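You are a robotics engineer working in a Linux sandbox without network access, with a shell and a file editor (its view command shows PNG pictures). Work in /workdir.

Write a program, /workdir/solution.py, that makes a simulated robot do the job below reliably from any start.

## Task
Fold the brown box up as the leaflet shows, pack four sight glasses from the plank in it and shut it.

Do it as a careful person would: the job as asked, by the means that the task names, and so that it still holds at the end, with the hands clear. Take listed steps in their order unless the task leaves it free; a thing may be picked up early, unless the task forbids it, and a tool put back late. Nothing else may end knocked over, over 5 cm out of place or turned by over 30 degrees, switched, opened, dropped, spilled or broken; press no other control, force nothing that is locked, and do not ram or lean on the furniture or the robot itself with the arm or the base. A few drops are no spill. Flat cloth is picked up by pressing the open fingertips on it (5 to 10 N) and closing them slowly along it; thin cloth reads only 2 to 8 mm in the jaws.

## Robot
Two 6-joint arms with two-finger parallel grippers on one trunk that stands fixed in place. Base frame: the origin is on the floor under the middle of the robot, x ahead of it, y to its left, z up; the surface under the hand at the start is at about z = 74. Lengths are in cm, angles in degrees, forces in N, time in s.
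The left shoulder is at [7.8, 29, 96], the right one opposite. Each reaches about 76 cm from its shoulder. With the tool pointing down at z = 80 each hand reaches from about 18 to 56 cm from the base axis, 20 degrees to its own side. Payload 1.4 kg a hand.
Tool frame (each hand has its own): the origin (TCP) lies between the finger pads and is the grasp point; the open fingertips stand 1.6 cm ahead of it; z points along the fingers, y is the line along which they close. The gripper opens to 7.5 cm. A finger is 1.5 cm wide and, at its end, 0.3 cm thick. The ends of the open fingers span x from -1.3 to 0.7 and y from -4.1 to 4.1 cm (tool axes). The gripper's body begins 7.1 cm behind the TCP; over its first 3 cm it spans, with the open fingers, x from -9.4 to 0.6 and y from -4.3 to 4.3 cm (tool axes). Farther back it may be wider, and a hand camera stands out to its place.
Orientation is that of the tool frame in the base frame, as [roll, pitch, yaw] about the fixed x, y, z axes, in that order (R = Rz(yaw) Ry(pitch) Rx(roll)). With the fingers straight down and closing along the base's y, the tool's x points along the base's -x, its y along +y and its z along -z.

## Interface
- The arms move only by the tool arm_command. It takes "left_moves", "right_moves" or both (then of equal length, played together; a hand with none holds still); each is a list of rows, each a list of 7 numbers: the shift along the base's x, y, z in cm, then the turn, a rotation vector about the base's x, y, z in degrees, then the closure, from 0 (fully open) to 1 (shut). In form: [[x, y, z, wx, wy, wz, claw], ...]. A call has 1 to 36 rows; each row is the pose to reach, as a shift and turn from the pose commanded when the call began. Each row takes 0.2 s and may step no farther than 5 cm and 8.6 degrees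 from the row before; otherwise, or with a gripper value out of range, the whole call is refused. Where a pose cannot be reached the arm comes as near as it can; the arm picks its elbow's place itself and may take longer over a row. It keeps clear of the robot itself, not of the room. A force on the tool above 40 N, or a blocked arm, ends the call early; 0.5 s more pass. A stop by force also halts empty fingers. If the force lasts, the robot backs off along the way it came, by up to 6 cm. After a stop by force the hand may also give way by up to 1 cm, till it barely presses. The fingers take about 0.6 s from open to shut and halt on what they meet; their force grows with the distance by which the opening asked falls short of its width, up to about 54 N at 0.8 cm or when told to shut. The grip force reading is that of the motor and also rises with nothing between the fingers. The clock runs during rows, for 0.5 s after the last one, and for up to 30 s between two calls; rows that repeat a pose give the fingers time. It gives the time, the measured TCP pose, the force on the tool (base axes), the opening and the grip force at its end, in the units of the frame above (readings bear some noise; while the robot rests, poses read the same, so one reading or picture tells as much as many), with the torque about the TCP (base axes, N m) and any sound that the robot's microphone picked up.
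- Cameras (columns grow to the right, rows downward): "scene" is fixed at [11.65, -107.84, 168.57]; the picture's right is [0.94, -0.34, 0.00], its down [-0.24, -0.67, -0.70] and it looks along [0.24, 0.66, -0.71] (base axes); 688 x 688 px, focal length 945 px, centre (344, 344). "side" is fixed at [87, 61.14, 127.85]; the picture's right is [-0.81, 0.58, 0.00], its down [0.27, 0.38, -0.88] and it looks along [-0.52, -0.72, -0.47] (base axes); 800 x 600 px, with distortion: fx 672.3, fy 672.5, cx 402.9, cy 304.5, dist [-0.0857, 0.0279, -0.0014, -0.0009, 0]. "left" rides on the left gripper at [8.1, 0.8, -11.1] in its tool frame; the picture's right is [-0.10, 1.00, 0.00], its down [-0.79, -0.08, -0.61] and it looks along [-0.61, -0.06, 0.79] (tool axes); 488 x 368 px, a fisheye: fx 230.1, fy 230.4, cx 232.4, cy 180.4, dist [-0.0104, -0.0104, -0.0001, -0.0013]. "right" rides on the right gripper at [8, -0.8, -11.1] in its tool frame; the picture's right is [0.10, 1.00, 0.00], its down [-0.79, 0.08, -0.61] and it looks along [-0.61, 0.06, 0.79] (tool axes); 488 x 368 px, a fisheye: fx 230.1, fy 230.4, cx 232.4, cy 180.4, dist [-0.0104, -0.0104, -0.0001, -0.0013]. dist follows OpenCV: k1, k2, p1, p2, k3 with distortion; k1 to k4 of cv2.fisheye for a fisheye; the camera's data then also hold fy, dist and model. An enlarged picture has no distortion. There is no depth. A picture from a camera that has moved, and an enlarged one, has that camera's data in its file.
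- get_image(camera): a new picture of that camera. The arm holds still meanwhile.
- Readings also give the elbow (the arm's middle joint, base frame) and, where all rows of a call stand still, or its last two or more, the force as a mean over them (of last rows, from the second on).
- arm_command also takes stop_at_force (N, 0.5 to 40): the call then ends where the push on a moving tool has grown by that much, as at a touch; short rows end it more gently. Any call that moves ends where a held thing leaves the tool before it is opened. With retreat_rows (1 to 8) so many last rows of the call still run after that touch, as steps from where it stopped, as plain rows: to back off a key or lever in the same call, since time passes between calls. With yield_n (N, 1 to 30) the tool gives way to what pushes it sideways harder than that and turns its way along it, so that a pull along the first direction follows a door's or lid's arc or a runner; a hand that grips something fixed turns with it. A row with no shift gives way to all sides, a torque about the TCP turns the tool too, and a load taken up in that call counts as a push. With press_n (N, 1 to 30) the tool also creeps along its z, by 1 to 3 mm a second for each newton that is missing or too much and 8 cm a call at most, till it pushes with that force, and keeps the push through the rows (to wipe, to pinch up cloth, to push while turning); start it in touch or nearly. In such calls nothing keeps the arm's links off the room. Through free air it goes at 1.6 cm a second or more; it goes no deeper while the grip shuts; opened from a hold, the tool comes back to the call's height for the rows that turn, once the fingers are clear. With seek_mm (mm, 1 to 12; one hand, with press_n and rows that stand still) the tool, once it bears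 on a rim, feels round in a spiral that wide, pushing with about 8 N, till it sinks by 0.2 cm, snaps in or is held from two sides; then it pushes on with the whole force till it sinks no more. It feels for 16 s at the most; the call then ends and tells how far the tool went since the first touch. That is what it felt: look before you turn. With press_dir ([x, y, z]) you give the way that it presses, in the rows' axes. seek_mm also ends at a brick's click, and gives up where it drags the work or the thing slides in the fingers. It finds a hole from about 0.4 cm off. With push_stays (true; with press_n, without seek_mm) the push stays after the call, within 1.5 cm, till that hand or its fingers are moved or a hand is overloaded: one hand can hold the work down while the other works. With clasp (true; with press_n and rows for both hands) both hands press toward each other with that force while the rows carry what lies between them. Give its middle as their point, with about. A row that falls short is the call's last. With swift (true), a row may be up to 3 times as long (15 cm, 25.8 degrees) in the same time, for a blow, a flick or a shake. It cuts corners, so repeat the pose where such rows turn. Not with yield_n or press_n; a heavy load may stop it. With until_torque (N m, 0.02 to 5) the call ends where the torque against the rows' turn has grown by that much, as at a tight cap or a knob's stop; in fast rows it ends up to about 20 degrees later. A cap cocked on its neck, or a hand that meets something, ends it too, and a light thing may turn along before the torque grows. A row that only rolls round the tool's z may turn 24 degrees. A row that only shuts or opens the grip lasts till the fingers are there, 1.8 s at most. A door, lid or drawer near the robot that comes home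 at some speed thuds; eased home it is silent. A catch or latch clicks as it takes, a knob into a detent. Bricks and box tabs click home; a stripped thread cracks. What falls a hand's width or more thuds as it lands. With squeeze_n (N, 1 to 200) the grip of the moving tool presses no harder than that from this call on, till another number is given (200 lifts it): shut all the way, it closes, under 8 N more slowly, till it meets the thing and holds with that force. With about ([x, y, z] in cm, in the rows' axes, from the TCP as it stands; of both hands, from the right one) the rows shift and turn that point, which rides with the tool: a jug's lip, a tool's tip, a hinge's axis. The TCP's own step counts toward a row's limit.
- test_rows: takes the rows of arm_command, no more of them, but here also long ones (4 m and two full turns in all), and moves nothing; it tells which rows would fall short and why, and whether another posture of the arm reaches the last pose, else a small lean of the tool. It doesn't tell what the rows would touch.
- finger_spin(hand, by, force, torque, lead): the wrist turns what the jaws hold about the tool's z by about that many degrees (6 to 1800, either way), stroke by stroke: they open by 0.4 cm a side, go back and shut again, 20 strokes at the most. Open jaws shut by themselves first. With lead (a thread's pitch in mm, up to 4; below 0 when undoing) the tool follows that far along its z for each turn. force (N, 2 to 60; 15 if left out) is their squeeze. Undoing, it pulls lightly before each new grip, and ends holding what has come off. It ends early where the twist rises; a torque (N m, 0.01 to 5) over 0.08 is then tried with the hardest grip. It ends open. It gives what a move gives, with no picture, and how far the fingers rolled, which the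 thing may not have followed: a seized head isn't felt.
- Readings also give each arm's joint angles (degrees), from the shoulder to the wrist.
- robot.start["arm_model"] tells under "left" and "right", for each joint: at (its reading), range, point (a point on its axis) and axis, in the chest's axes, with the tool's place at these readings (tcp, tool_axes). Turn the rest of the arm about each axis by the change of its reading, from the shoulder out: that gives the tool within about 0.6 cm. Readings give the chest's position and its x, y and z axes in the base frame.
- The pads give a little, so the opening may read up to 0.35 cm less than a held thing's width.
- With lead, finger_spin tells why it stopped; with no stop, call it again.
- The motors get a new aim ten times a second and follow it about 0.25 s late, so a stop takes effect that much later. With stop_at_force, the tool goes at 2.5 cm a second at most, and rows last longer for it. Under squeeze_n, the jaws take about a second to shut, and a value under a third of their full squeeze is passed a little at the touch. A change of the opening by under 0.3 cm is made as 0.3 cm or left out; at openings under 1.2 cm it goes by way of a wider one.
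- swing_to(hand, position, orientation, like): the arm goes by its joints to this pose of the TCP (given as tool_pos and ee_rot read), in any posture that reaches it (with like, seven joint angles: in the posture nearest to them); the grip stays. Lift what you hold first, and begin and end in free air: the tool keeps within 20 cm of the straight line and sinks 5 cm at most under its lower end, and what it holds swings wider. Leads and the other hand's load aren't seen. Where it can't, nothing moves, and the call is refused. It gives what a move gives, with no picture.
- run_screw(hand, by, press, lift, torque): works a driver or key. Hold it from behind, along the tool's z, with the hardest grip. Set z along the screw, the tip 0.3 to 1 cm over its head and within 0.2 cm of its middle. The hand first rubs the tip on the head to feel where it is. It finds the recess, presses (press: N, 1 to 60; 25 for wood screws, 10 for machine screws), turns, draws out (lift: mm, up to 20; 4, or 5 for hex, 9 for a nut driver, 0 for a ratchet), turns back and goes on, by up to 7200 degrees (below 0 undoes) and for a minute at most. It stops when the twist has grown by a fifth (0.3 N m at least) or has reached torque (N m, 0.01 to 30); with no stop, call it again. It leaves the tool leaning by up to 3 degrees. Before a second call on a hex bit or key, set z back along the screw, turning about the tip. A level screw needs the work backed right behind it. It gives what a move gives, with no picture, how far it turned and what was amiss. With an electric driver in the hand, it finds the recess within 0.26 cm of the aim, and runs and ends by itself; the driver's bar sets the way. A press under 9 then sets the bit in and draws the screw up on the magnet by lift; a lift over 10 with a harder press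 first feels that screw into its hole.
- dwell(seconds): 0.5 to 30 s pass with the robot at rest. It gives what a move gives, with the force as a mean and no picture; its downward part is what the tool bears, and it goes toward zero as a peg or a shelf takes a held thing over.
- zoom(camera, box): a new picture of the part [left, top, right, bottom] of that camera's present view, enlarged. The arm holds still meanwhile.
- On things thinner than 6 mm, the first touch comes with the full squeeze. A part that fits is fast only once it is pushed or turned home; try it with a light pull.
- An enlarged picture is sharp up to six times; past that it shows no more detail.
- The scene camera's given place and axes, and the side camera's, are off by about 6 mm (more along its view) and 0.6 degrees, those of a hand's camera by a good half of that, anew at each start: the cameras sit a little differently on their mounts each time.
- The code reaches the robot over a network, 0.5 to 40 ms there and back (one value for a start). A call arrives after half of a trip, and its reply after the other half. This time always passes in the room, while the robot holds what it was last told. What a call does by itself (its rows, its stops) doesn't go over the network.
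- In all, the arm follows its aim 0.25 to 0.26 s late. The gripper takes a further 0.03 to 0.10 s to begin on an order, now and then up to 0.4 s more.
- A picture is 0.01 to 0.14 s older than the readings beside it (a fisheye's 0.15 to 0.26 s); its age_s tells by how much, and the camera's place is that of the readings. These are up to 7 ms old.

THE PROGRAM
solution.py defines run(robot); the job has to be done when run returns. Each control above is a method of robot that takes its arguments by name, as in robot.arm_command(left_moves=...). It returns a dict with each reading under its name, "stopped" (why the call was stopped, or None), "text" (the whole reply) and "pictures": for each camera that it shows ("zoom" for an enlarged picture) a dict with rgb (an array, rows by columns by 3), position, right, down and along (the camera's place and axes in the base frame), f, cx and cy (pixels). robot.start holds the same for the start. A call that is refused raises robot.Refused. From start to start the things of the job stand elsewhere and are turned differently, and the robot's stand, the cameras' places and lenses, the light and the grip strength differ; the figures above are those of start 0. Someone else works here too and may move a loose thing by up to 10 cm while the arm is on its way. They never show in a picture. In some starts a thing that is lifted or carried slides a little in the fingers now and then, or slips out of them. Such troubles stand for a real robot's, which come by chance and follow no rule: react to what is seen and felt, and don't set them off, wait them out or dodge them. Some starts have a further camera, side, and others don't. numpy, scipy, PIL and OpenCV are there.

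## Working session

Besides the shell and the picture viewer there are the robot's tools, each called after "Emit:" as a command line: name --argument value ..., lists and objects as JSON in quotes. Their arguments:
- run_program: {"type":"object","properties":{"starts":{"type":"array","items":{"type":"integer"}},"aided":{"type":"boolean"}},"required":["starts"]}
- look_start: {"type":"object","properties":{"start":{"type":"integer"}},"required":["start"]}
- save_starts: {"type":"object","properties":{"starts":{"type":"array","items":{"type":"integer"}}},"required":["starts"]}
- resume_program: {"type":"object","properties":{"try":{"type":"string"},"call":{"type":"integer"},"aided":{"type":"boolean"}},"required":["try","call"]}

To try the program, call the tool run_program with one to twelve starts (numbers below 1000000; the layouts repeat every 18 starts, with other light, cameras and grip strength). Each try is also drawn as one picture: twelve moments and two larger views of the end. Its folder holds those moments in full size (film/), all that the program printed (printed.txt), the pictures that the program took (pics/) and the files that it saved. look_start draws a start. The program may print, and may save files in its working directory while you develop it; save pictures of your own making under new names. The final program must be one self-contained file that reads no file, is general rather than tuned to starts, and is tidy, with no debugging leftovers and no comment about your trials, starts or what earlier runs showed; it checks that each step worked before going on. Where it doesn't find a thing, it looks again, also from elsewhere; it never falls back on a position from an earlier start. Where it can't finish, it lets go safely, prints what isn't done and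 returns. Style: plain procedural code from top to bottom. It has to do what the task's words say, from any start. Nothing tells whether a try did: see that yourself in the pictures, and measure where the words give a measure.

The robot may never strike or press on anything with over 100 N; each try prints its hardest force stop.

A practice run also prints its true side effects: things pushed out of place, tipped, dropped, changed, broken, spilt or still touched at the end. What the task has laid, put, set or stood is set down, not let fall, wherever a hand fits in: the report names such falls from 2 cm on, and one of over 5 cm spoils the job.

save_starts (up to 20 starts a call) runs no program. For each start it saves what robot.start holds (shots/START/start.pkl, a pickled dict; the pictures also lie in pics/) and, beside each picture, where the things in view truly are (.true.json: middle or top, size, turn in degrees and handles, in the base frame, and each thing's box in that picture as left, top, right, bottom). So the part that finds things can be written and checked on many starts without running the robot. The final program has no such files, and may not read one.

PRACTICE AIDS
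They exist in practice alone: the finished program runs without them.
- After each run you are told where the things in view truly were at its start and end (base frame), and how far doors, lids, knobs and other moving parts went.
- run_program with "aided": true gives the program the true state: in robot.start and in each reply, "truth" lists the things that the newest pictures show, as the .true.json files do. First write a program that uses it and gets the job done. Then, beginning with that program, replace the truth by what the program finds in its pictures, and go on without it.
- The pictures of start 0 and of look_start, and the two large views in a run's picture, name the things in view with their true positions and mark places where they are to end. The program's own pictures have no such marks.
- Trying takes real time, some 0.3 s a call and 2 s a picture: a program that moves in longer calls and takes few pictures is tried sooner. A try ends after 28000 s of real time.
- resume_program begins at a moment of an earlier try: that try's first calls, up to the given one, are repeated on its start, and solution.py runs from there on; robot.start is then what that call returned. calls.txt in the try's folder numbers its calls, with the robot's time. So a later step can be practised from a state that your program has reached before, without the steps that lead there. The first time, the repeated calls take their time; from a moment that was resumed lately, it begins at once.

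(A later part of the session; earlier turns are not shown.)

```bash
cd /workdir && ls && wc -l p*.py && cat mk.py && cat dbg.py
```

```text
c1.py
c2.py
c3.py
c4.py
c5.py
cal.pkl
crop.py
dbg.py
dd.sh
dry.py
dry_extra.py
flex.pkl
kin.py
lg.py
log.pkl
log2.pkl
mk.py
mont.py
old
p1.py
p2.py
p3.py
p4.py
p5.py
p6.py
pics
rect.py
runs
shots
solution.py
start0
t.py
view
x1.py
  354 p1.py
  333 p2.py
  241 p3.py
  230 p4.py
  237 p5.py
  153 p6.py
 1548 total
#!/usr/bin/env python3
"""mk.py [-r checkpoint] [-x extra.py] step step ...   |   mk.py final"""
import sys,glob,base64,zlib,os
os.chdir('/workdir'); a=sys.argv[1:]
src=''.join(open(f).read() for f in sorted(glob.glob('p[1-9].py')))
if a!=['final']:
    res=None; extra=''
    while a and a[0] in ('-r','-x'):
        if a[0]=='-r':
            run,call=a[1].split('@'); f=glob.glob(f'runs/{run}_*/cp{int(call):04d}_*')[0]; print(f); res=base64.b64encode(zlib.compress(open(f,'rb').read())).decode()
        else: extra+=open(a[1]).read()
        a=a[2:]
    src+=open('dbg.py').read()+extra+f'DEV={a!r}\nRESUME={res!r}\n'
if a==['final']: src=''.join(l for l in src.splitlines(True) if not l.rstrip().endswith('# dev'))
compile(src,'solution.py','exec'); open('solution.py','w').write(src)


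# ================================================================================================ development hooks
import pickle, base64, zlib, time as _time, traceback, re as _re
np.set_printoptions(precision=2,suppress=True,linewidth=170)
NAMES={'left side':'far','right side':'near','left front ear':'far front ear','right front ear':'near front ear','left back ear':'far back ear','right back ear':'near back ear','front wall':'front','wall top':'top','inner wall':'inner','back wall':'back','lid':'lid','lid flap':'tuck','left lid wing':'far wing','right lid wing':'near wing'}
ABBR={'far':'F','near':'N','far front ear':'Ffe','near front ear':'Nfe','far back ear':'Fbe','near back ear':'Nbe','front':'fr','top':'top','inner':'in','back':'bk','lid':'lid','tuck':'tk','far wing':'Fw','near wing':'Nw'}
D=SimpleNamespace(glasses=[],calls=0,T={},fresh={},looks=0,side=True,quiet=set(),last={})
def fs(v,n=1): return ' '.join(f'{x:.{n}f}' for x in v)
def where(): return ' '.join(f'{f.name}:{f.lineno}' for f in traceback.extract_stack() if 'solution' in f.filename and f.name not in ('where','move','move_hands','g','run','<lambda>'))
class Spy:
    def __init__(s,robot): s.robot=robot; s.start=robot.start; s.Refused=robot.Refused
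    def __getattr__(s,name):
        f=getattr(s.robot,name)
        def g(**k):
            D.calls+=1; r=f(**k)
            if name=='get_image':
                D.glasses=[t for t in r.get('truth') or [] if t['name']=='sight glass']
                for t in r.get('truth') or []: D.T[t['name'].replace('brown box ','')]={**t,'when':S.reading['time']}
            if name=='arm_command':
                if r['stopped']: print('   STOP',D.calls,r['stopped'][:60],where())
                if r.get('heard'): print('   heard',r['heard'],where())
                for key in r:
                    if 'out of reach' in key: print('   SHORT',key,str(r[key])[:150],where())
            open('trace.txt','a').write(f"{D.calls} {name} {where()} "+(' | '.join(f"{h[0]} {fs(r[h+'_tool_pos'])} F {fs(r[h+'_contact_force'],0)} w {r[h+'_opening']} g {r[h+'_finger_force']}" for h in HANDS) if 'left_tool_pos' in r else '')+'\n')
            return r
        return g
def true_state(fresh=True):
    T={k:t for k,t in D.T.items() if not fresh or t['when']>=S.reading['time']-.01}; x={}
    if 'brown box' in T: t=T['brown box']; x.update(x=t['centre'][0],y=t['centre'][1],psi=t['yaw']%360-180,tilt=t['tilt'])
    for k,n in NAMES.items():
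        if k in T: x[n]=T[k]['now']
    return x
def peek(tag,picture=True):
    if picture and D.T:
        try: S.robot.get_image(camera='side' if D.side else 'scene')
        except S.robot.Refused: D.side=False; S.robot.get_image(camera='scene')
    x=true_state(); o=[]
    if 'x' in x: o.append(f"box {x['x']} {x['y']} {x['psi']:.0f}"+(f" tilt {x['tilt']}" if x['tilt'] else f" (e {S.box['x']-x['x']:.2f} {S.box['y']-x['y']:.2f} {S.box['psi']-x['psi']:.1f})"))
    for n,a in ABBR.items():
        if n in x and (abs(x[n]-D.last.get(n,0))>2.5 or (not picture and abs(x[n]-S.box[n])>6)):
            o.append(f'{a} {x[n]:.0f}'+(f'({S.box[n]:.0f})' if not picture else '')); D.last[n]=x[n]
    if not D.T: o.append(f"est {fs([S.box[k] for k in ('x','y','psi')])}")
    print('==',tag,f"#{D.calls} t{S.reading['time']:.0f}",*o)
def show(tag,h):
    B,o=box_frame(S.box); a=S.aim[h]
    print(f'  {tag} {h[0]}',fs(B.T@(here(h)-o),2),'|e',fs(B.T@(here(h)-a['p'])),'|r',fs(B.T@rotvec(pose(h)[1]@a['R'].T),0),'|F',fs(B.T@force(h),0),'|',opening(h),grip(h))
_look=look
def look(*names):
    views=_look(*names); D.looks+=1
    pickle.dump(dict(views=[(v['name'],v['picture']) for v in views],reading={k:v for k,v in S.reading.items() if k not in ('text','pictures','truth')},box=dict(S.box),error=S.error,true=true_state(),stale=true_state(False),T=D.T,glasses=D.glasses,where=where()),open(f'look{D.calls:04d}.pkl','wb'))
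    return views
_see=see
def see(*a,**k):
    views=_see(*a,**k); peek('see '+where().split()[-2],False); return views
def checkpoint(tag):
    pickle.dump(({k:v for k,v in vars(S).items() if k not in ('robot','reading')},vars(D)),open(f'cp{D.calls:04d}_{tag}.pkl','wb'))
def run(robot):
    begin(Spy(robot))
    if RESUME:
        s,d=pickle.loads(zlib.decompress(base64.b64decode(RESUME))); vars(S).update(s); vars(D).update(d)
    for step in DEV:
        t=_time.process_time()
        try: exec(step,globals())
        except Trouble as e:
            print('TROUBLE',e,[f'{f.name}:{f.lineno}' for f in traceback.extract_tb(e.__traceback__)][2:]); peek('end'); return
        print('--',step[:40],f"done #{D.calls} t{S.reading['time']:.0f} cpu {_time.process_time()-t:.0f}"); checkpoint(_re.sub(r'\W','',step)[:24])
def glass_truth(foot):
    g=[np.array(t['centre']) for t in D.glasses]
    if g: e=foot+UP-min(g,key=lambda x:norm(x-foot)); print('glass error',fs(e,2),end=' ')
```

```bash
cd /workdir && cat p1.py
```

```text
"""Fold the mailer box, pack four sight glasses in it and shut it.

Lengths are in cm, angles in degrees and forces in N. A hand's place is that of the point midway between its
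fingertips. The box frame stands on the table under the middle of the base: u runs along the front wall, away from
the robot, v points to the front wall and z up. Directions in the table's plane are azimuths: 0 is +u, 90 is +v.
"""
from itertools import product
from types import SimpleNamespace

import cv2
import numpy as np
from scipy.optimize import least_squares
from scipy.spatial import cKDTree
from scipy.spatial.distance import cdist
from scipy.spatial.transform import Rotation

TABLE = 74.0
OPEN = 7.5
EX, EY, UP = np.eye(3)
ZERO = np.zeros(3)
HANDS = ('left', 'right')
OTHER = {'left': 'right', 'right': 'left'}
S = SimpleNamespace()  # all that is known about the arms, the table and the box


class Trouble(Exception):
    """A step has not gone as it should."""


# ---------------------------------------------------------------------------------------------- vectors and turns

def sind(deg):
    return np.sin(np.radians(deg))


def cosd(deg):
    return np.cos(np.radians(deg))


def norm(v):
    return np.linalg.norm(v, axis=-1)


def unit(v):
    return np.asarray(v, float) / norm(v)


def rot(axis, deg):
    """The turn about an axis by an angle, or by each of many."""
    x, y, z = unit(axis)
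    K = np.array([[0, -z, y], [z, 0, -x], [-y, x, 0]])
    a = np.radians(deg)[..., None, None]
    return np.eye(3) + np.sin(a) * K + (1 - np.cos(a)) * (K @ K)


def rotvec(R):
    return Rotation.from_matrix(R).as_rotvec(degrees=True)


def from_rotvec(v):
    return Rotation.from_rotvec(v, degrees=True).as_matrix()


def tool(camera, *leans):
    """Fingers down with the camera's side at an azimuth; each (azimuth, angle) then swings the tips that way."""
    R = rot(UP, camera) @ np.diag([1., -1, -1])
    for toward, deg in leans:
        R = rot((sind(toward), -cosd(toward), 0), deg) @ R
    return R


# ------------------------------------------------------------------------------------------------ model of an arm

BASE = {'left': np.array([6., 30, 96]), 'right': np.array([6., -30, 96])}
UPPER_ARM, FOREARM, ELBOW_KINK = 26.4, np.hypot(24.5, 6), np.degrees(np.arctan2(6, 24.5))
LOWEST = np.array([-140, -88, ELBOW_KINK + 5, -88, -88, -118.])
HIGHEST = np.array([140, 118, 175, 88, 88, 118.])
STIFFNESS = np.array([260, 470, 330, 16, 18, 13.])  # of the joints, N m per radian
FLIP = np.diag([-1., 1, -1])
CAPSULES = [  # link (hand, wrist, forearm, upper arm), both ends, radius, the share of the opening that it moves by
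    (0, (-.2, 0, -.4), (-1.2, 0, -6.6), .5, .5),
    (0, (-.2, 0, -.4), (-1.2, 0, -6.6), .5, -.5),
    (0, (-.5, 0, -7.6), (-9.5, 0, -7.6), 1.2, 0),
    (0, (1, 3.9, -10.3), (-9.5, 4.2, -8.9), .6, 0),
    (0, (1, -3.9, -10.3), (-9.5, -4.2, -8.9), .6, 0),
    (0, (-4.4, 0, -11.6), (-4.4, 0, -18.2), 2.9, 0),
    (0, (-2, 0, -12.8), (9, 0, -13.6), 1.2, 0),
    (1, (0, 0, 0), (.5, 0, -7.9), 3.3, 0),
    (1, (2.6, 0, -5), (7.2, 0, -7.1), 3.3, 0),
    (2, (-24.5, 0, .5), (.5, 0, 0), 4.1, 0),
    (3, (0, 0, 0), (0, 0, -26), 4.5, 0)]
BALL_AT = np.vstack([np.linspace(c[1], c[2], 8) for c in CAPSULES])
BALL_LINK, BALL_RADIUS, BALL_SHARE = (np.repeat([c[i] for c in CAPSULES], 8) for i in (0, 3, 4))


def links(hand, q):
    """For joint angles: the fingertips' place, the tool's axes, the joints' places and axes, the links' axes."""
    q = np.asarray(q, float)
    plane = rot(UP, q[..., 0])
    upper = plane @ rot(EY, q[..., 1])
    fore = plane @ rot(EY, q[..., 1] + q[..., 2] - 90)
    wrist = plane @ rot(EY, q[..., 1] + q[..., 2] + q[..., 3] - 180)
    R = wrist @ rot(EX, q[..., 4]) @ rot(UP, q[..., 5]) @ FLIP
    shoulder = BASE[hand] + 2 * plane[..., 0]
    elbow = shoulder + UPPER_ARM * upper[..., 2]
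    bend = elbow + fore @ [24.5, 0, 6]
    centre = bend - 7.4 * wrist[..., 2]
    places = np.stack([shoulder - 2 * plane[..., 0], shoulder, elbow, bend, centre, centre], -2)
    axes = np.stack([plane[..., 2], plane[..., 1], plane[..., 1], plane[..., 1], wrist[..., 0], -R[..., 2]], -2)
    return centre + R @ [4.4, 0, 18.23], R, places, axes, (wrist, fore, upper)


def solve(hand, p, R, least_bend=12):
    """Joint angles for a pose. Beyond reach the elbow's angle falls under the straight arm's."""
    d = p - R @ [4.4, 0, 18.23] - BASE[hand]
    q1 = np.degrees(np.arctan2(d[..., 1], d[..., 0]))
    M = rot(UP, -q1) @ R @ FLIP
    pitch = np.degrees(np.arctan2(M[..., 0, 2], M[..., 2, 2]))
    q5 = -np.degrees(np.arcsin(np.clip(M[..., 1, 2], -1, 1)))
    q6 = np.degrees(np.arctan2(M[..., 1, 0], M[..., 1, 1]))
    r, z = norm(d[..., :2]) - 2 + 7.4 * sind(pitch), d[..., 2] + 7.4 * cosd(pitch)
    c = (r * r + z * z - UPPER_ARM ** 2 - FOREARM ** 2) / (2 * UPPER_ARM * FOREARM)
    bend = np.degrees(np.arccos(np.clip(c, -1, 1)) - np.arccosh(np.maximum(c, 1)))
    b = np.maximum(bend, least_bend)
    q2 = np.degrees(np.arctan2(r, z) - np.arctan2(FOREARM * sind(b), UPPER_ARM + FOREARM * cosd(b)))
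    return np.stack([q1, q2, bend + ELBOW_KINK, pitch - q2 - b - ELBOW_KINK + 180, q5, q6], -1)


def motors_for(hand, p, R):
    """The motors' angles that truly bring the hand to a pose."""
    return solve(hand, p - S.error[hand][6:9], R) - S.error[hand][:6]


def pose_at(hand, q):
    """Where the hand truly is with the motors at these angles."""
    p, R = links(hand, q + S.error[hand][:6])[:2]
    return p + S.error[hand][6:9], R


def balls(hand, q, w, truly=True):
    """Centres of the balls that fill the arm: as it truly stands, or as the robot believes."""
    error = S.error[hand] * truly
    p, R, places, _, (wrist, fore, upper) = links(hand, q + error[:6])
    frames = np.stack([R, wrist, fore, upper], -3)[..., BALL_LINK, :, :]
    origins = np.stack([p, places[..., 3, :], places[..., 3, :], places[..., 2, :]], -2)[..., BALL_LINK, :]
    return origins + np.einsum('...ij,...j->...i', frames, BALL_AT + w * BALL_SHARE[:, None] * EY) + error[6:9]


def shelf_gap(points):
    """How far points are from the shelf that carries the arms."""
    return norm(np.maximum(np.abs(points - [4.1, 0, 82.3]) - [12.2, 43, 2.6], 0))


def reach_room(hand, q):
    """How far a posture is from the joints' stops, from the straight arm and from the robot's body."""
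    stops = np.minimum(q - LOWEST, HIGHEST - q).min(-1)
    stretch = (q[..., 2] - ELBOW_KINK - 12 + min(0, S.error[hand][2])) / 3
    b, radius = balls(hand, q, 0, False)[..., BALL_LINK < 2, :], BALL_RADIUS[BALL_LINK < 2]
    shelf = shelf_gap(b) - radius
    column = norm(b[..., :2] - BASE[hand][:2]) - radius - 4
    return np.minimum(np.minimum(stops, stretch), np.minimum(shelf, column).min(-1))


def arm_gap(hand, q, w):
    """The gap to the other arm."""
    other, gaps = OTHER[hand], []
    for truly in (True, False):
        mine = balls(hand, q, w, truly)
        d = cdist(mine.reshape(-1, 3), balls(other, S.motors[other], opening(other), truly)) - BALL_RADIUS
        gaps.append((d.min(1).reshape(mine.shape[:-1]) - BALL_RADIUS).min(-1))
    return np.minimum(*gaps)


# ------------------------------------------------------------------------------------------------------- readings

def read_pose(hand, reading):
    R = Rotation.from_euler('xyz', reading[hand + '_ee_rot'], degrees=True).as_matrix()
    return np.array(reading[hand + '_tool_pos']) + 1.6 * R[:, 2], R


def pose(hand):
    return pose_at(hand, solve(hand, *read_pose(hand, S.reading), 0))


def here(hand):
    """Where the point of the tool that is being steered has got to."""
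    p, R = pose(hand)
    return p + R @ S.aim[hand]['at']


def force(hand):
    return np.array(S.reading[hand + '_contact_force'])


def load_centre(hand):
    """Where the table bears the hand, from between its fingertips."""
    moment = 100 * np.array(S.reading[hand + '_moment']) + np.cross(-1.6 * pose(hand)[1][:, 2], force(hand))
    return np.cross(UP, moment) / max(5, force(hand)[2])


def opening(hand):
    return S.reading[hand + '_opening']


def grip(hand):
    return S.reading[hand + '_finger_force']


# --------------------------------------------------------------------------------------------------------- motion
# An aim is a dict: the point `at` of the tool is to be at p, with the tool's axes R and the opening w, while the
# force F acts on it. `bias` is what the joints are given on top to overcome their friction. A waypoint holds the
# entries that change, and may ask for at least n rows.

def take_over(hand, w):
    """Go on from where the hand is, as the robot does after a stop."""
    S.sent[hand] = read_pose(hand, S.reading)
    S.motors[hand] = solve(hand, *S.sent[hand], 0)
    at = S.aim[hand]['at'] if hand in S.aim else ZERO
    p, R = pose(hand)
    S.aim[hand] = dict(p=p + R @ at, R=R, w=w, F=ZERO, at=at, bias=np.zeros(6))


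def steer_by(hand, at):
    aim = S.aim[hand]
    S.aim[hand] = dict(aim, p=aim['p'] + aim['R'] @ (at - aim['at']), at=at)


def command_for(hand, aim):
    """The motors' angles for an aim, allowing for the joints' give under its force."""
    q = motors_for(hand, aim['p'] - aim['R'] @ aim['at'], aim['R'])
    q[2] = max(q[2], ELBOW_KINK + 12 - S.error[hand][2])
    places, axes = links(hand, q)[2:4]
    torque = np.sum(axes * np.cross((aim['p'] - places) / 100, aim['F']), 1)
    return np.clip(q - np.degrees(torque / STIFFNESS) + aim['bias'], LOWEST + .3, HIGHEST - .3)


def strides(a, b, step, turn):
    """How many rows it takes from one pose to another."""
    return int(np.ceil(max(norm(b[0] - a[0]) / step, norm(rotvec(b[1] @ a[1].T)) / turn, 1e-3)))


def aims_through(hand, waypoints, step, turn):
    aims, a = [], S.aim[hand]
    for waypoint in waypoints:
        b = {key: waypoint.get(key, a[key]) for key in a}
        n = max(waypoint.get('n', 1), strides(*(links(hand, command_for(hand, x)) for x in (a, b)), step, turn))
        for t in np.arange(1, n + 1) / n:
            aim = {key: a[key] + t * (b[key] - a[key]) for key in a}
            aims.append(dict(aim, R=from_rotvec(t * rotvec(b['R'] @ a['R'].T)) @ a['R']))
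        a = b
    return aims


def move_hands(waypoints, step=3.5, turn=7.5, **options):
    """Take one hand or both through waypoints. Tells whether they got through without a stop by force."""
    aims = {hand: aims_through(hand, ways, step, turn) for hand, ways in waypoints.items()}
    rows, last = [], {hand: S.motors[hand] for hand in aims}
    for i in range(max(map(len, aims.values()))):
        aim = {hand: aims[hand][min(i, len(aims[hand]) - 1)] for hand in aims}
        q = {hand: command_for(hand, aim[hand]) for hand in aims}
        n = max(strides(links(hand, last[hand]), links(hand, q[hand]), 4.5, 8.45) for hand in aims)
        n += n > 1
        rows += [{hand: (aim[hand], last[hand] + (q[hand] - last[hand]) * k / n) for hand in aims}
                 for k in range(1, n + 1)]
        last = q
    while rows:
        batch, moves = rows[:36], {}
        for hand in aims:
            (p0, R0), (p, R) = S.sent[hand], links(hand, [row[hand][1] for row in batch])[:2]
            claw = [np.clip(1 - row[hand][0]['w'] / OPEN, 0, 1) for row in batch]
            shift = p - p0 - 1.6 * (R[..., 2] - R0[:, 2])
            moves[hand + '_moves'] = np.c_[shift, rotvec(R @ R0.T), claw].tolist()
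        S.reading = S.robot.arm_command(**moves, **options)
        S.heard += str(S.reading.get('heard', ''))
        for hand in aims:
            S.aim[hand], S.motors[hand] = batch[-1][hand]
            S.sent[hand] = links(hand, S.motors[hand])[:2]
        stopped = S.reading['stopped'] or ''
        fell_short = any('out of reach' in key for key in S.reading)
        if stopped or fell_short:
            for hand in HANDS if 'limit' in stopped else aims:
                take_over(hand, S.aim[hand]['w'])
            if fell_short:
                raise Trouble('an arm could not get where it was sent')
            if 'left the tool' not in stopped:
                return False
            done = int(stopped.split('row ')[1].split()[0]) - 1
            rest = {hand: [row[hand][0] for row in rows[done:]] for hand in aims}
            return move_hands(rest, 4.4, 8.4, **options)
        rows = rows[36:]
    return True


def move(hand, *waypoints, **options):
    return move_hands({hand: waypoints}, **options)


def wait(seconds):
    S.reading = S.robot.dwell(seconds=seconds)
    S.heard += str(S.reading.get('heard', ''))


def trim(hand, tries=3):
    """Take out what sag and friction leave between the hand and its aim."""
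    for _ in range(tries):
        aim = S.aim[hand]
        if norm(here(hand) - aim['p']) < .15:
            return
        short = motors_for(hand, aim['p'] - aim['R'] @ aim['at'], aim['R']) - motors_for(hand, *pose(hand))
        move(hand, dict(bias=np.clip(aim['bias'] + np.clip(short, -3, 3), -5, 5)))


def touch_down(hand):
    """Sink in small steps till something bears the hand."""
    before = force(hand)[2]
    for _ in range(14):
        move(hand, dict(p=S.aim[hand]['p'] - .2 * UP))
        if force(hand)[2] - before > 4 and here(hand)[2] - S.aim[hand]['p'][2] > .05:
            return
    raise Trouble('the hand found nothing to bear on')


def press(hand, newtons, tries=4):
    """Press down with this force where the hand stands."""
    move(hand, dict(p=here(hand), F=newtons * UP, n=3))
    for _ in range(tries):
        missing = newtons * UP - force(hand)
        if norm(missing) < 2.5:
            return
        move(hand, dict(p=here(hand), F=S.aim[hand]['F'] + .6 * missing, n=2))


def keep_pressing(hand, newtons):
    """The force to ask for next so that the hand goes on pressing down this hard."""
    return S.aim[hand]['F'] + .7 * (newtons - force(hand)[2]) * UP


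def land(hand, p, R, at=ZERO, high=4):
    """Set a point of the open hand down on p."""
    move(hand, dict(p=p + high * UP, R=R, w=OPEN, F=ZERO, at=at, bias=np.zeros(6)), dict(p=p + UP))
    trim(hand)
    touch_down(hand)


def lift(hand, height=8):
    """Stop pressing and rise till the fingertips are this high over the table."""
    steer_by(hand, ZERO)
    p = S.aim[hand]['p']
    move(hand, dict(F=ZERO), dict(p=p + max(0, TABLE + height - p[2]) * UP, bias=np.zeros(6)))


def let_go(hand, w=4.):
    move(hand, dict(p=here(hand), w=w, F=ZERO, n=3), squeeze_n=200)
    lift(hand)
```

```bash
cd /workdir && cat p2.py
```

```text
# ----------------------------------------------------------------------------------------------- model of the box
# The box's state is a dict: the place x, y, z of its frame, the turns psi, pitch and roll, and each panel's angle.

def die_cut():
    """For each panel: the panel it hangs on, a point of the crease, the way it lies when flat, and its outline."""
    def mirrored(half):
        return half + [(-u, v) for u, v in half[::-1]]

    panels = {
        'base': (None, (0, 0), (0, 1), mirrored([(8.25, -8.68), (8.25, 8.65)])),
        'front': ('base', (0, 8.65), (0, 1), mirrored([(8.3, 8.65), (8.3, 12.97)])),
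        'top': ('front', (0, 12.97), (0, 1), mirrored([(7.85, 12.97), (7.85, 13.72)])),
        'inner': ('top', (0, 13.72), (0, 1),
                  mirrored([(7.7, 13.72), (7.7, 17.7), (6.2, 17.7), (6.2, 18), (2.9, 18), (2.9, 17.7)])),
        'back': ('base', (0, -8.68), (0, -1), mirrored([(8.3, -13.05), (8.3, -8.68)])),
        'lid': ('back', (0, -13.05), (0, -1), mirrored([(7.78, -29.35), (7.78, -13.05)])),
        'tuck': ('lid', (0, -29.35), (0, -1), mirrored([(6.05, -32.8), (7.2, -29.35)]))}
    for s, side in SIDES.items():
        for name, parent, crease, way, outline in (
                (side, 'base', (8.25, 0), (s, 0), [(8.25, -8.35), (12.48, -8.35), (12.48, 8.35), (8.25, 8.35)]),
                (side + ' front ear', side, (0, 8.33), (0, 1),
                 [(8.45, 8.33), (12.3, 8.33), (12.3, 11.9), (11.3, 13.9), (8.45, 13.9)]),
                (side + ' back ear', side, (0, -8.33), (0, -1),
                 [(8.45, -13.4), (11.3, -13.4), (12.3, -11.6), (12.3, -8.33), (8.45, -8.33)]),
                (side + ' wing', 'lid', (7.78, 0), (s, 0),
                 [(7.78, -28.7), (11.2, -27.4), (11.2, -17.7), (10.3, -15), (7.78, -13.65)])):
            panels[name] = parent, (s * crease[0], crease[1]), way, [(s * u, v) for u, v in outline][::s]
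    return panels


def rim_points():
    """Points along both faces of all panels' edges, the edges' directions there, and the panels' numbers."""
    rows = []
    for i, (_, _, _, outline) in enumerate(PANELS.values()):
        for a, b in zip(np.array(outline), np.roll(outline, -1, 0)):
            n = max(2, int(norm(b - a) / .45))
            rows += [[*(a + (k + .5) / n * (b - a)), z, *unit(b - a), 0, i] for z in (0, CARD) for k in range(n)]
    rows = np.array(rows)
    return rows[:, :3], rows[:, 3:6], rows[:, 6].astype(int)


def face_points():
    """Points spread evenly over all panels, and the panels' numbers."""
    rows = np.array([(u, v, CARD / 2, i) for i, panel in enumerate(PANELS.values())
                     for u, v in product(np.arange(-12, 12.1, 1.2), np.arange(-32.5, 18, 1.2))
                     if cv2.pointPolygonTest(np.float32(panel[3]), (u, v), False) >= 0])
    return rows[:, :3], rows[:, 3].astype(int)


CARD = .3
SIDES = {1: 'far', -1: 'near'}
PANELS = die_cut()
RIM, RIM_WAY, RIM_PANEL = rim_points()
FACE, FACE_PANEL = face_points()


def box_frame(box):
    return (rot(UP, box['psi']) @ rot(EX, -box['pitch']) @ rot(EY, box['roll']),
            np.array([box['x'], box['y'], TABLE + box['z']]))


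def frame_numbers(B, origin):
    """The entries of a state that put the box frame there."""
    psi, tip, roll = Rotation.from_matrix(B).as_euler('ZXY', degrees=True)
    return dict(x=origin[0], y=origin[1], z=origin[2] - TABLE, psi=psi, pitch=-tip, roll=roll)


def panel_frames(box):
    """For each panel the turn and shift that take it from the flat drawing to its place in the room."""
    frames = {None: box_frame(box)}
    for name, (parent, crease, way, _) in PANELS.items():
        R, t = frames[parent]
        if box.get(name):
            Q, a = rot((way[1], -way[0], 0), box[name]), np.array([*crease, CARD / 2])
            R, t = R @ Q, t + R @ (a - Q @ a)
        frames[name] = R, t
    del frames[None]
    return frames


def in_room(box, points, panels):
    R, t = map(np.array, zip(*panel_frames(box).values()))
    return np.einsum('nij,nj->ni', R[panels], points) + t[panels]


def point(u, v, z):
    B, origin = box_frame(S.box)
    return origin + B @ [u, v, z]


def vector(u, v, z):
    return box_frame(S.box)[0] @ [u, v, z]


def facing(camera, *leans):
    return box_frame(S.box)[0] @ tool(camera, *leans)


# ------------------------------------------------------------------------------------------------------- pictures

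def true_camera(name, picture, read, error):
    """A camera's place and axes, given how far the arm and the camera's mount are off."""
    position, axes = picture['position'], np.c_[picture['right'], picture['down'], picture['along']]
    if name not in HANDS:
        return position + error[9:12], from_rotvec(error[12:]) @ axes
    p, R = links(name, solve(name, *read, 0) + error[:6])[:2]
    on_tool = read[1].T @ (position - read[0]) + error[9:12]
    return p + error[6:9] + R @ on_tool, R @ from_rotvec(error[12:]) @ read[1].T @ axes


def to_pixels(view, camera, points):
    x, y, z = np.moveaxis((points - camera[0]) @ camera[1], -1, 0)
    lens = view['picture']
    if lens.get('model') == 'fisheye':
        r = np.hypot(x, y) + 1e-9
        angle = np.minimum(np.arctan2(r, z), 1.7)
        scale = angle * np.polyval([*lens['dist'][::-1], 1], angle * angle) / r
    else:
        scale = 1 / np.maximum(z, 1e-3)
    return np.stack([lens['cx'] + lens['f'] * x * scale, lens['cy'] + lens.get('fy', lens['f']) * y * scale], -1)


def sample(image, pixels):
    flat = np.clip(pixels, -9, 9999).reshape(-1, 1, 2).astype(np.float32) - .5
    parts = [cv2.remap(image, flat[i:i + 30000], None, cv2.INTER_LINEAR) for i in range(0, len(flat), 30000)]
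    return np.concatenate(parts).reshape(pixels.shape[:-1])


def blur(image, sigma):
    return cv2.GaussianBlur(image.astype(np.float32), (0, 0), sigma)


def make_view(name, picture, reading):
    """A picture with its camera and with maps of what looks like card, table, robot, glass and cut edge."""
    rgb = blur(picture['rgb'], .7)
    if name in HANDS:
        gripper = np.median(rgb[290:340, 200:270], (0, 1)) + 1
        rgb *= gripper.mean() / gripper
    r, g, b = np.moveaxis(rgb, -1, 0)
    red, yellow, light = (r - g) / (r + g + 12), (g - b) / (g + b + 12), rgb.mean(2)
    brown = np.minimum(1.3 * red, yellow)
    likely = (brown > .08) & (yellow < .3) & (light > 35)
    level, bright = (np.median(brown[likely]), np.median(light[likely])) if likely.any() else (.14, 100)
    brown = brown / level * (yellow < .35)
    colour = np.hypot(red, yellow)
    blind = (colour < .075) & (light < .95 * bright) | (light < 16)
    grain = blur(np.abs(light - blur(light, 1.5)), 1) / (blur(light, 3) + 20)
    read = read_pose(name, reading) if name in HANDS else None
    return dict(name=name, picture=picture, read=read, camera=true_camera(name, picture, read, S.error[name]),
                brown=brown, colour=colour, blind=np.float32(blind), table=np.float32((red < -.07) & (yellow > 0)),
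                card=np.float32(np.where(blind, 0, np.where(brown > .55, 1, -1))),
                blue=np.clip((b - r) / bright, 0, 1) * (b > g + 8), cut=grain * (blur(brown > .55, 2) > .5))


def look(*names):
    """Views from cameras, once the arms have come to rest."""
    wait(.5)
    return [make_view(name, S.robot.get_image(camera=name)['pictures'][name], S.reading) for name in names]


# ------------------------------------------------------------------------------- fitting the model to the pictures

def nudged(view, box):
    """The camera of a view with the small errors that a fit has allowed it."""
    d = [box.get((id(view), i), 0) for i in range(6)]
    return view['camera'][0] + d[:3], from_rotvec(d[3:]) @ view['camera'][1]


def silhouette(view, pixels, scale, with_edges):
    mask = np.zeros(np.multiply(view['brown'].shape, scale), np.uint8)
    corners = np.int32(np.round((scale * np.clip(pixels, -3000, 3000) - .5) * 16))
    for i in range(len(PANELS)):
        low, high = (corners[(RIM_PANEL == i) & (RIM[:, 2] == z)] for z in (0, CARD))
        cv2.fillPoly(mask, [low], 1, shift=4)
        cv2.fillPoly(mask, [high], 1, shift=4)
        for quad in np.stack([low, high, np.roll(high, 1, 0), np.roll(low, 1, 0)], 1) if with_edges else ():
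            cv2.fillConvexPoly(mask, quad, 1, shift=4)
    return mask.astype(np.float32)


def cover(views, box):
    """The area of card that the model covers in the views, less the area of other things."""
    rim = in_room(box, RIM, RIM_PANEL)
    return sum((silhouette(v, to_pixels(v, v['camera'], rim), 1, False) * v['card']).sum() for v in views)


def outline(view, box):
    """The rim points on the model's silhouette: their numbers, pixels and outward normals."""
    camera = nudged(view, box)
    pixels = to_pixels(view, camera, in_room(box, RIM, RIM_PANEL))
    along = to_pixels(view, camera, in_room(box, RIM + .2 * RIM_WAY, RIM_PANEL)) - pixels
    normal = along[:, ::-1] * [1, -1] / (norm(along)[:, None] + 1e-9)
    probes = pixels[:, None] + normal[:, None] * np.array([-4, -1.2, 1.2, 4])[:, None]
    inside = sample(silhouette(view, pixels, 2, True), 2 * probes) > .5
    side = 1 * (inside[:, 1] & ~inside[:, 2] & ~inside[:, 3]) - (inside[:, 2] & ~inside[:, 1] & ~inside[:, 0])
    shown = (pixels > 3).all(1) & (pixels < np.array(view['brown'].shape[::-1]) - 3).all(1)
    i = np.flatnonzero((side != 0) & shown & (norm(along) > .25))
    return i, pixels[i], normal[i] * side[i, None]


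def card_edges(view, pixels, normals, reach):
    """Whether the card ends within reach along each normal, and where."""
    steps = np.arange(-reach - 3, reach + 3.6, .5)
    probes = pixels[:, None] + normals[:, None] * steps[:, None]
    brown, blind = sample(view['brown'], probes), sample(view['blind'], probes)
    j = np.arange(6, len(steps) - 7)
    inside, outside = np.maximum(brown[:, j - 3], brown[:, j - 5]), np.minimum(brown[:, j + 4], brown[:, j + 6])
    middle = (np.minimum(inside, 1.1) + outside) / 2
    ends = (inside > .7) & (outside < .45) & (brown[:, j] >= middle) & (brown[:, j + 1] < middle)
    ends &= np.minimum(blind[:, j + 4], blind[:, j + 7]) < .5
    at = steps[j] + .5 * (brown[:, j] - middle) / np.maximum(brown[:, j] - brown[:, j + 1], 1e-6)
    nearest = np.argmin(np.where(ends, np.abs(steps[j]), 1e3), 1)
    return ends.any(1), at[np.arange(len(pixels)), nearest]


def fit(views, box, spread, reaches=(14, 8, 5, 3, 3)):
    """Change the state, within its spread, till its silhouette lies on the card's edges.

    Gives the state, the covariance of the entries in `spread`, and whether the views bear the state out.
    """
    spreads = {**spread, **{(id(v), i): .08 if i < 3 else .25 for v in views for i in range(6)}}
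    names, sigma = list(spreads), np.array(list(spreads.values()), float)
    start = np.array([box.get(name, 0.) for name in names])
    values, firmness = start, np.diag(sigma ** -2)

    def state(values):
        return {**box, **dict(zip(names, values))}

    def misfit(values):
        x = state(values)
        return np.concatenate([np.sum((to_pixels(v, nudged(v, x), in_room(x, RIM[i], RIM_PANEL[i])) - to) * n, 1)
                               for v, i, to, n in found])

    for reach in reaches:
        found = []
        for view in views:
            i, pixels, normals = outline(view, state(values))
            if len(i):
                ok, at = card_edges(view, pixels, normals, reach)
                found.append((view, i[ok], (pixels + at[:, None] * normals)[ok], normals[ok]))
        if sum(len(f[1]) for f in found) < 10:
            break
        off = misfit(values)
        J = np.array([misfit(values + .05 * e) - off for e in np.eye(len(names))]).T / .05
        change, scale = np.zeros(len(names)), max(.6, reach / 4)
        for _ in range(5):
            weight = (1 + ((off + J @ change) / scale) ** 2) ** -2 / (2 * scale) ** 2
            firmness = J.T @ (J * weight[:, None]) + np.diag(sigma ** -2)
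            change = -np.linalg.solve(firmness, J.T @ (weight * off) + (values - start) / sigma ** 2)
        values = values + change
    good, bad = agreement(views, state(values))
    n = len(spread)
    return ({**box, **dict(zip(spread, values))}, np.linalg.inv(firmness)[:n, :n], good > 50 and bad < .2 * good)


def agreement(views, box):
    """How many points of the silhouette the views bear out, and how many they contradict."""
    good = bad = 0
    for view in views:
        i, pixels, normals = outline(view, box)
        if len(i):
            ok = card_edges(view, pixels, normals, 2)[0]
            wrong = (sample(view['table'], pixels - 3 * normals) > .9) | (sample(view['card'], pixels + 3 * normals) > .9)
            good, bad = good + ok.sum(), bad + (wrong & ~ok).sum()
    return good, bad


def search(views, box, reach, turn):
    """States, the likeliest first, with the box shifted and turned on the table to where the views show card."""
    steps = np.linspace(-reach, reach, 2 * min(17, round(reach)) + 1)
    shifts = np.array([(x, y, 0) for x, y in product(steps, steps)])
    found = []
    for psi in box['psi'] + np.arange(-turn, turn + 1, 5):
        points = in_room(dict(box, psi=psi), FACE[::4], FACE_PANEL[::4]) + shifts[:, None]
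        score = sum(sample(v['card'], to_pixels(v, v['camera'], points)).sum(1) for v in views)
        x, y, _ = shifts[np.argmax(score)]
        found.append((score.max(), dict(box, x=box['x'] + x, y=box['y'] + y, psi=(psi + 180) % 360 - 180)))
    return [state for _, state in sorted(found, key=lambda f: -f[0])]


def measure(views, box, spread, ranges):
    """Fit the state after trying each of the given panels through its range of angles."""
    for name, angles in ranges.items():
        box = max((dict(box, **{name: angle}) for angle in angles), key=lambda x: cover(views, x))
    return fit(views, box, spread)


ON_TABLE = dict(x=2, y=2, psi=5)


def see(spread=None, ranges=None, cameras=HANDS):
    """Bring the box's state up to date. If it is not where it was, search for it with the scene camera too."""
    spread, ranges = {**ON_TABLE, **(spread or {})}, ranges or {}
    views = look(*cameras)
    box, _, sure = measure(views, S.box, spread, ranges)
    if not sure:
        views += look(*(name for name in (*HANDS, 'scene') if name not in cameras))
        tries = [measure(views, x, spread, ranges) for x in [S.box] + search(views, S.box, 14, 25)[:3]]
        box, _, sure = max(tries, key=lambda t: (t[2], cover(views, t[0])))
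    if not sure:
        raise Trouble('the box is not to be seen as it should be')
    S.box = box
    return views


def edge_angle(views, name, angles):
    """The angle at which a flap's rim lies on the ribbed cut edge of the card."""
    _, crease, way, _ = PANELS[name]
    i = (RIM_PANEL == list(PANELS).index(name)) & (RIM[:, 2] == 0) & ((RIM[:, :2] - crease) @ way > 1)
    rims = np.array([in_room(dict(S.box, **{name: a}), RIM[i] + CARD / 2 * UP, RIM_PANEL[i]) for a in angles])
    score = sum(np.minimum(sample(v['cut'], to_pixels(v, v['camera'], rims)), .06).mean(1) for v in views)
    return angles[np.argmax(score)]


GLASS_RADIUS, GLASS_HEIGHT, PLANK_HEIGHT = 2.6, 2., .8


def find_glasses(views, floor):
    """Middles of the blue rings that stand on something of this height."""
    xs, ys = np.arange(10, 75, .15), np.arange(-45, 50, .15)
    grid = np.stack(np.meshgrid(xs, ys, TABLE + floor + GLASS_HEIGHT, indexing='ij'), -1)[:, :, 0]
    r = np.hypot(*np.mgrid[-22:23, -22:23]) * .15
    ring, rest = np.abs(r - GLASS_RADIUS + .3) < .25, (np.abs(r - GLASS_RADIUS - .4) < .25) | (r < 1.3)
    kernel = np.float32(ring / ring.sum() - rest / rest.sum())
    score = np.max([cv2.filter2D(sample(v['blue'], to_pixels(v, v['camera'], grid)), -1, kernel) for v in views], 0)
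    glasses, least = [], max(.12, .45 * score.max())
    while score.max() > least:
        middle = grid[np.unravel_index(np.argmax(score), score.shape)]
        glasses.append(middle - GLASS_HEIGHT / 2 * UP)
        score[norm(grid - middle) < 1.8 * GLASS_RADIUS] = 0
    return glasses
```

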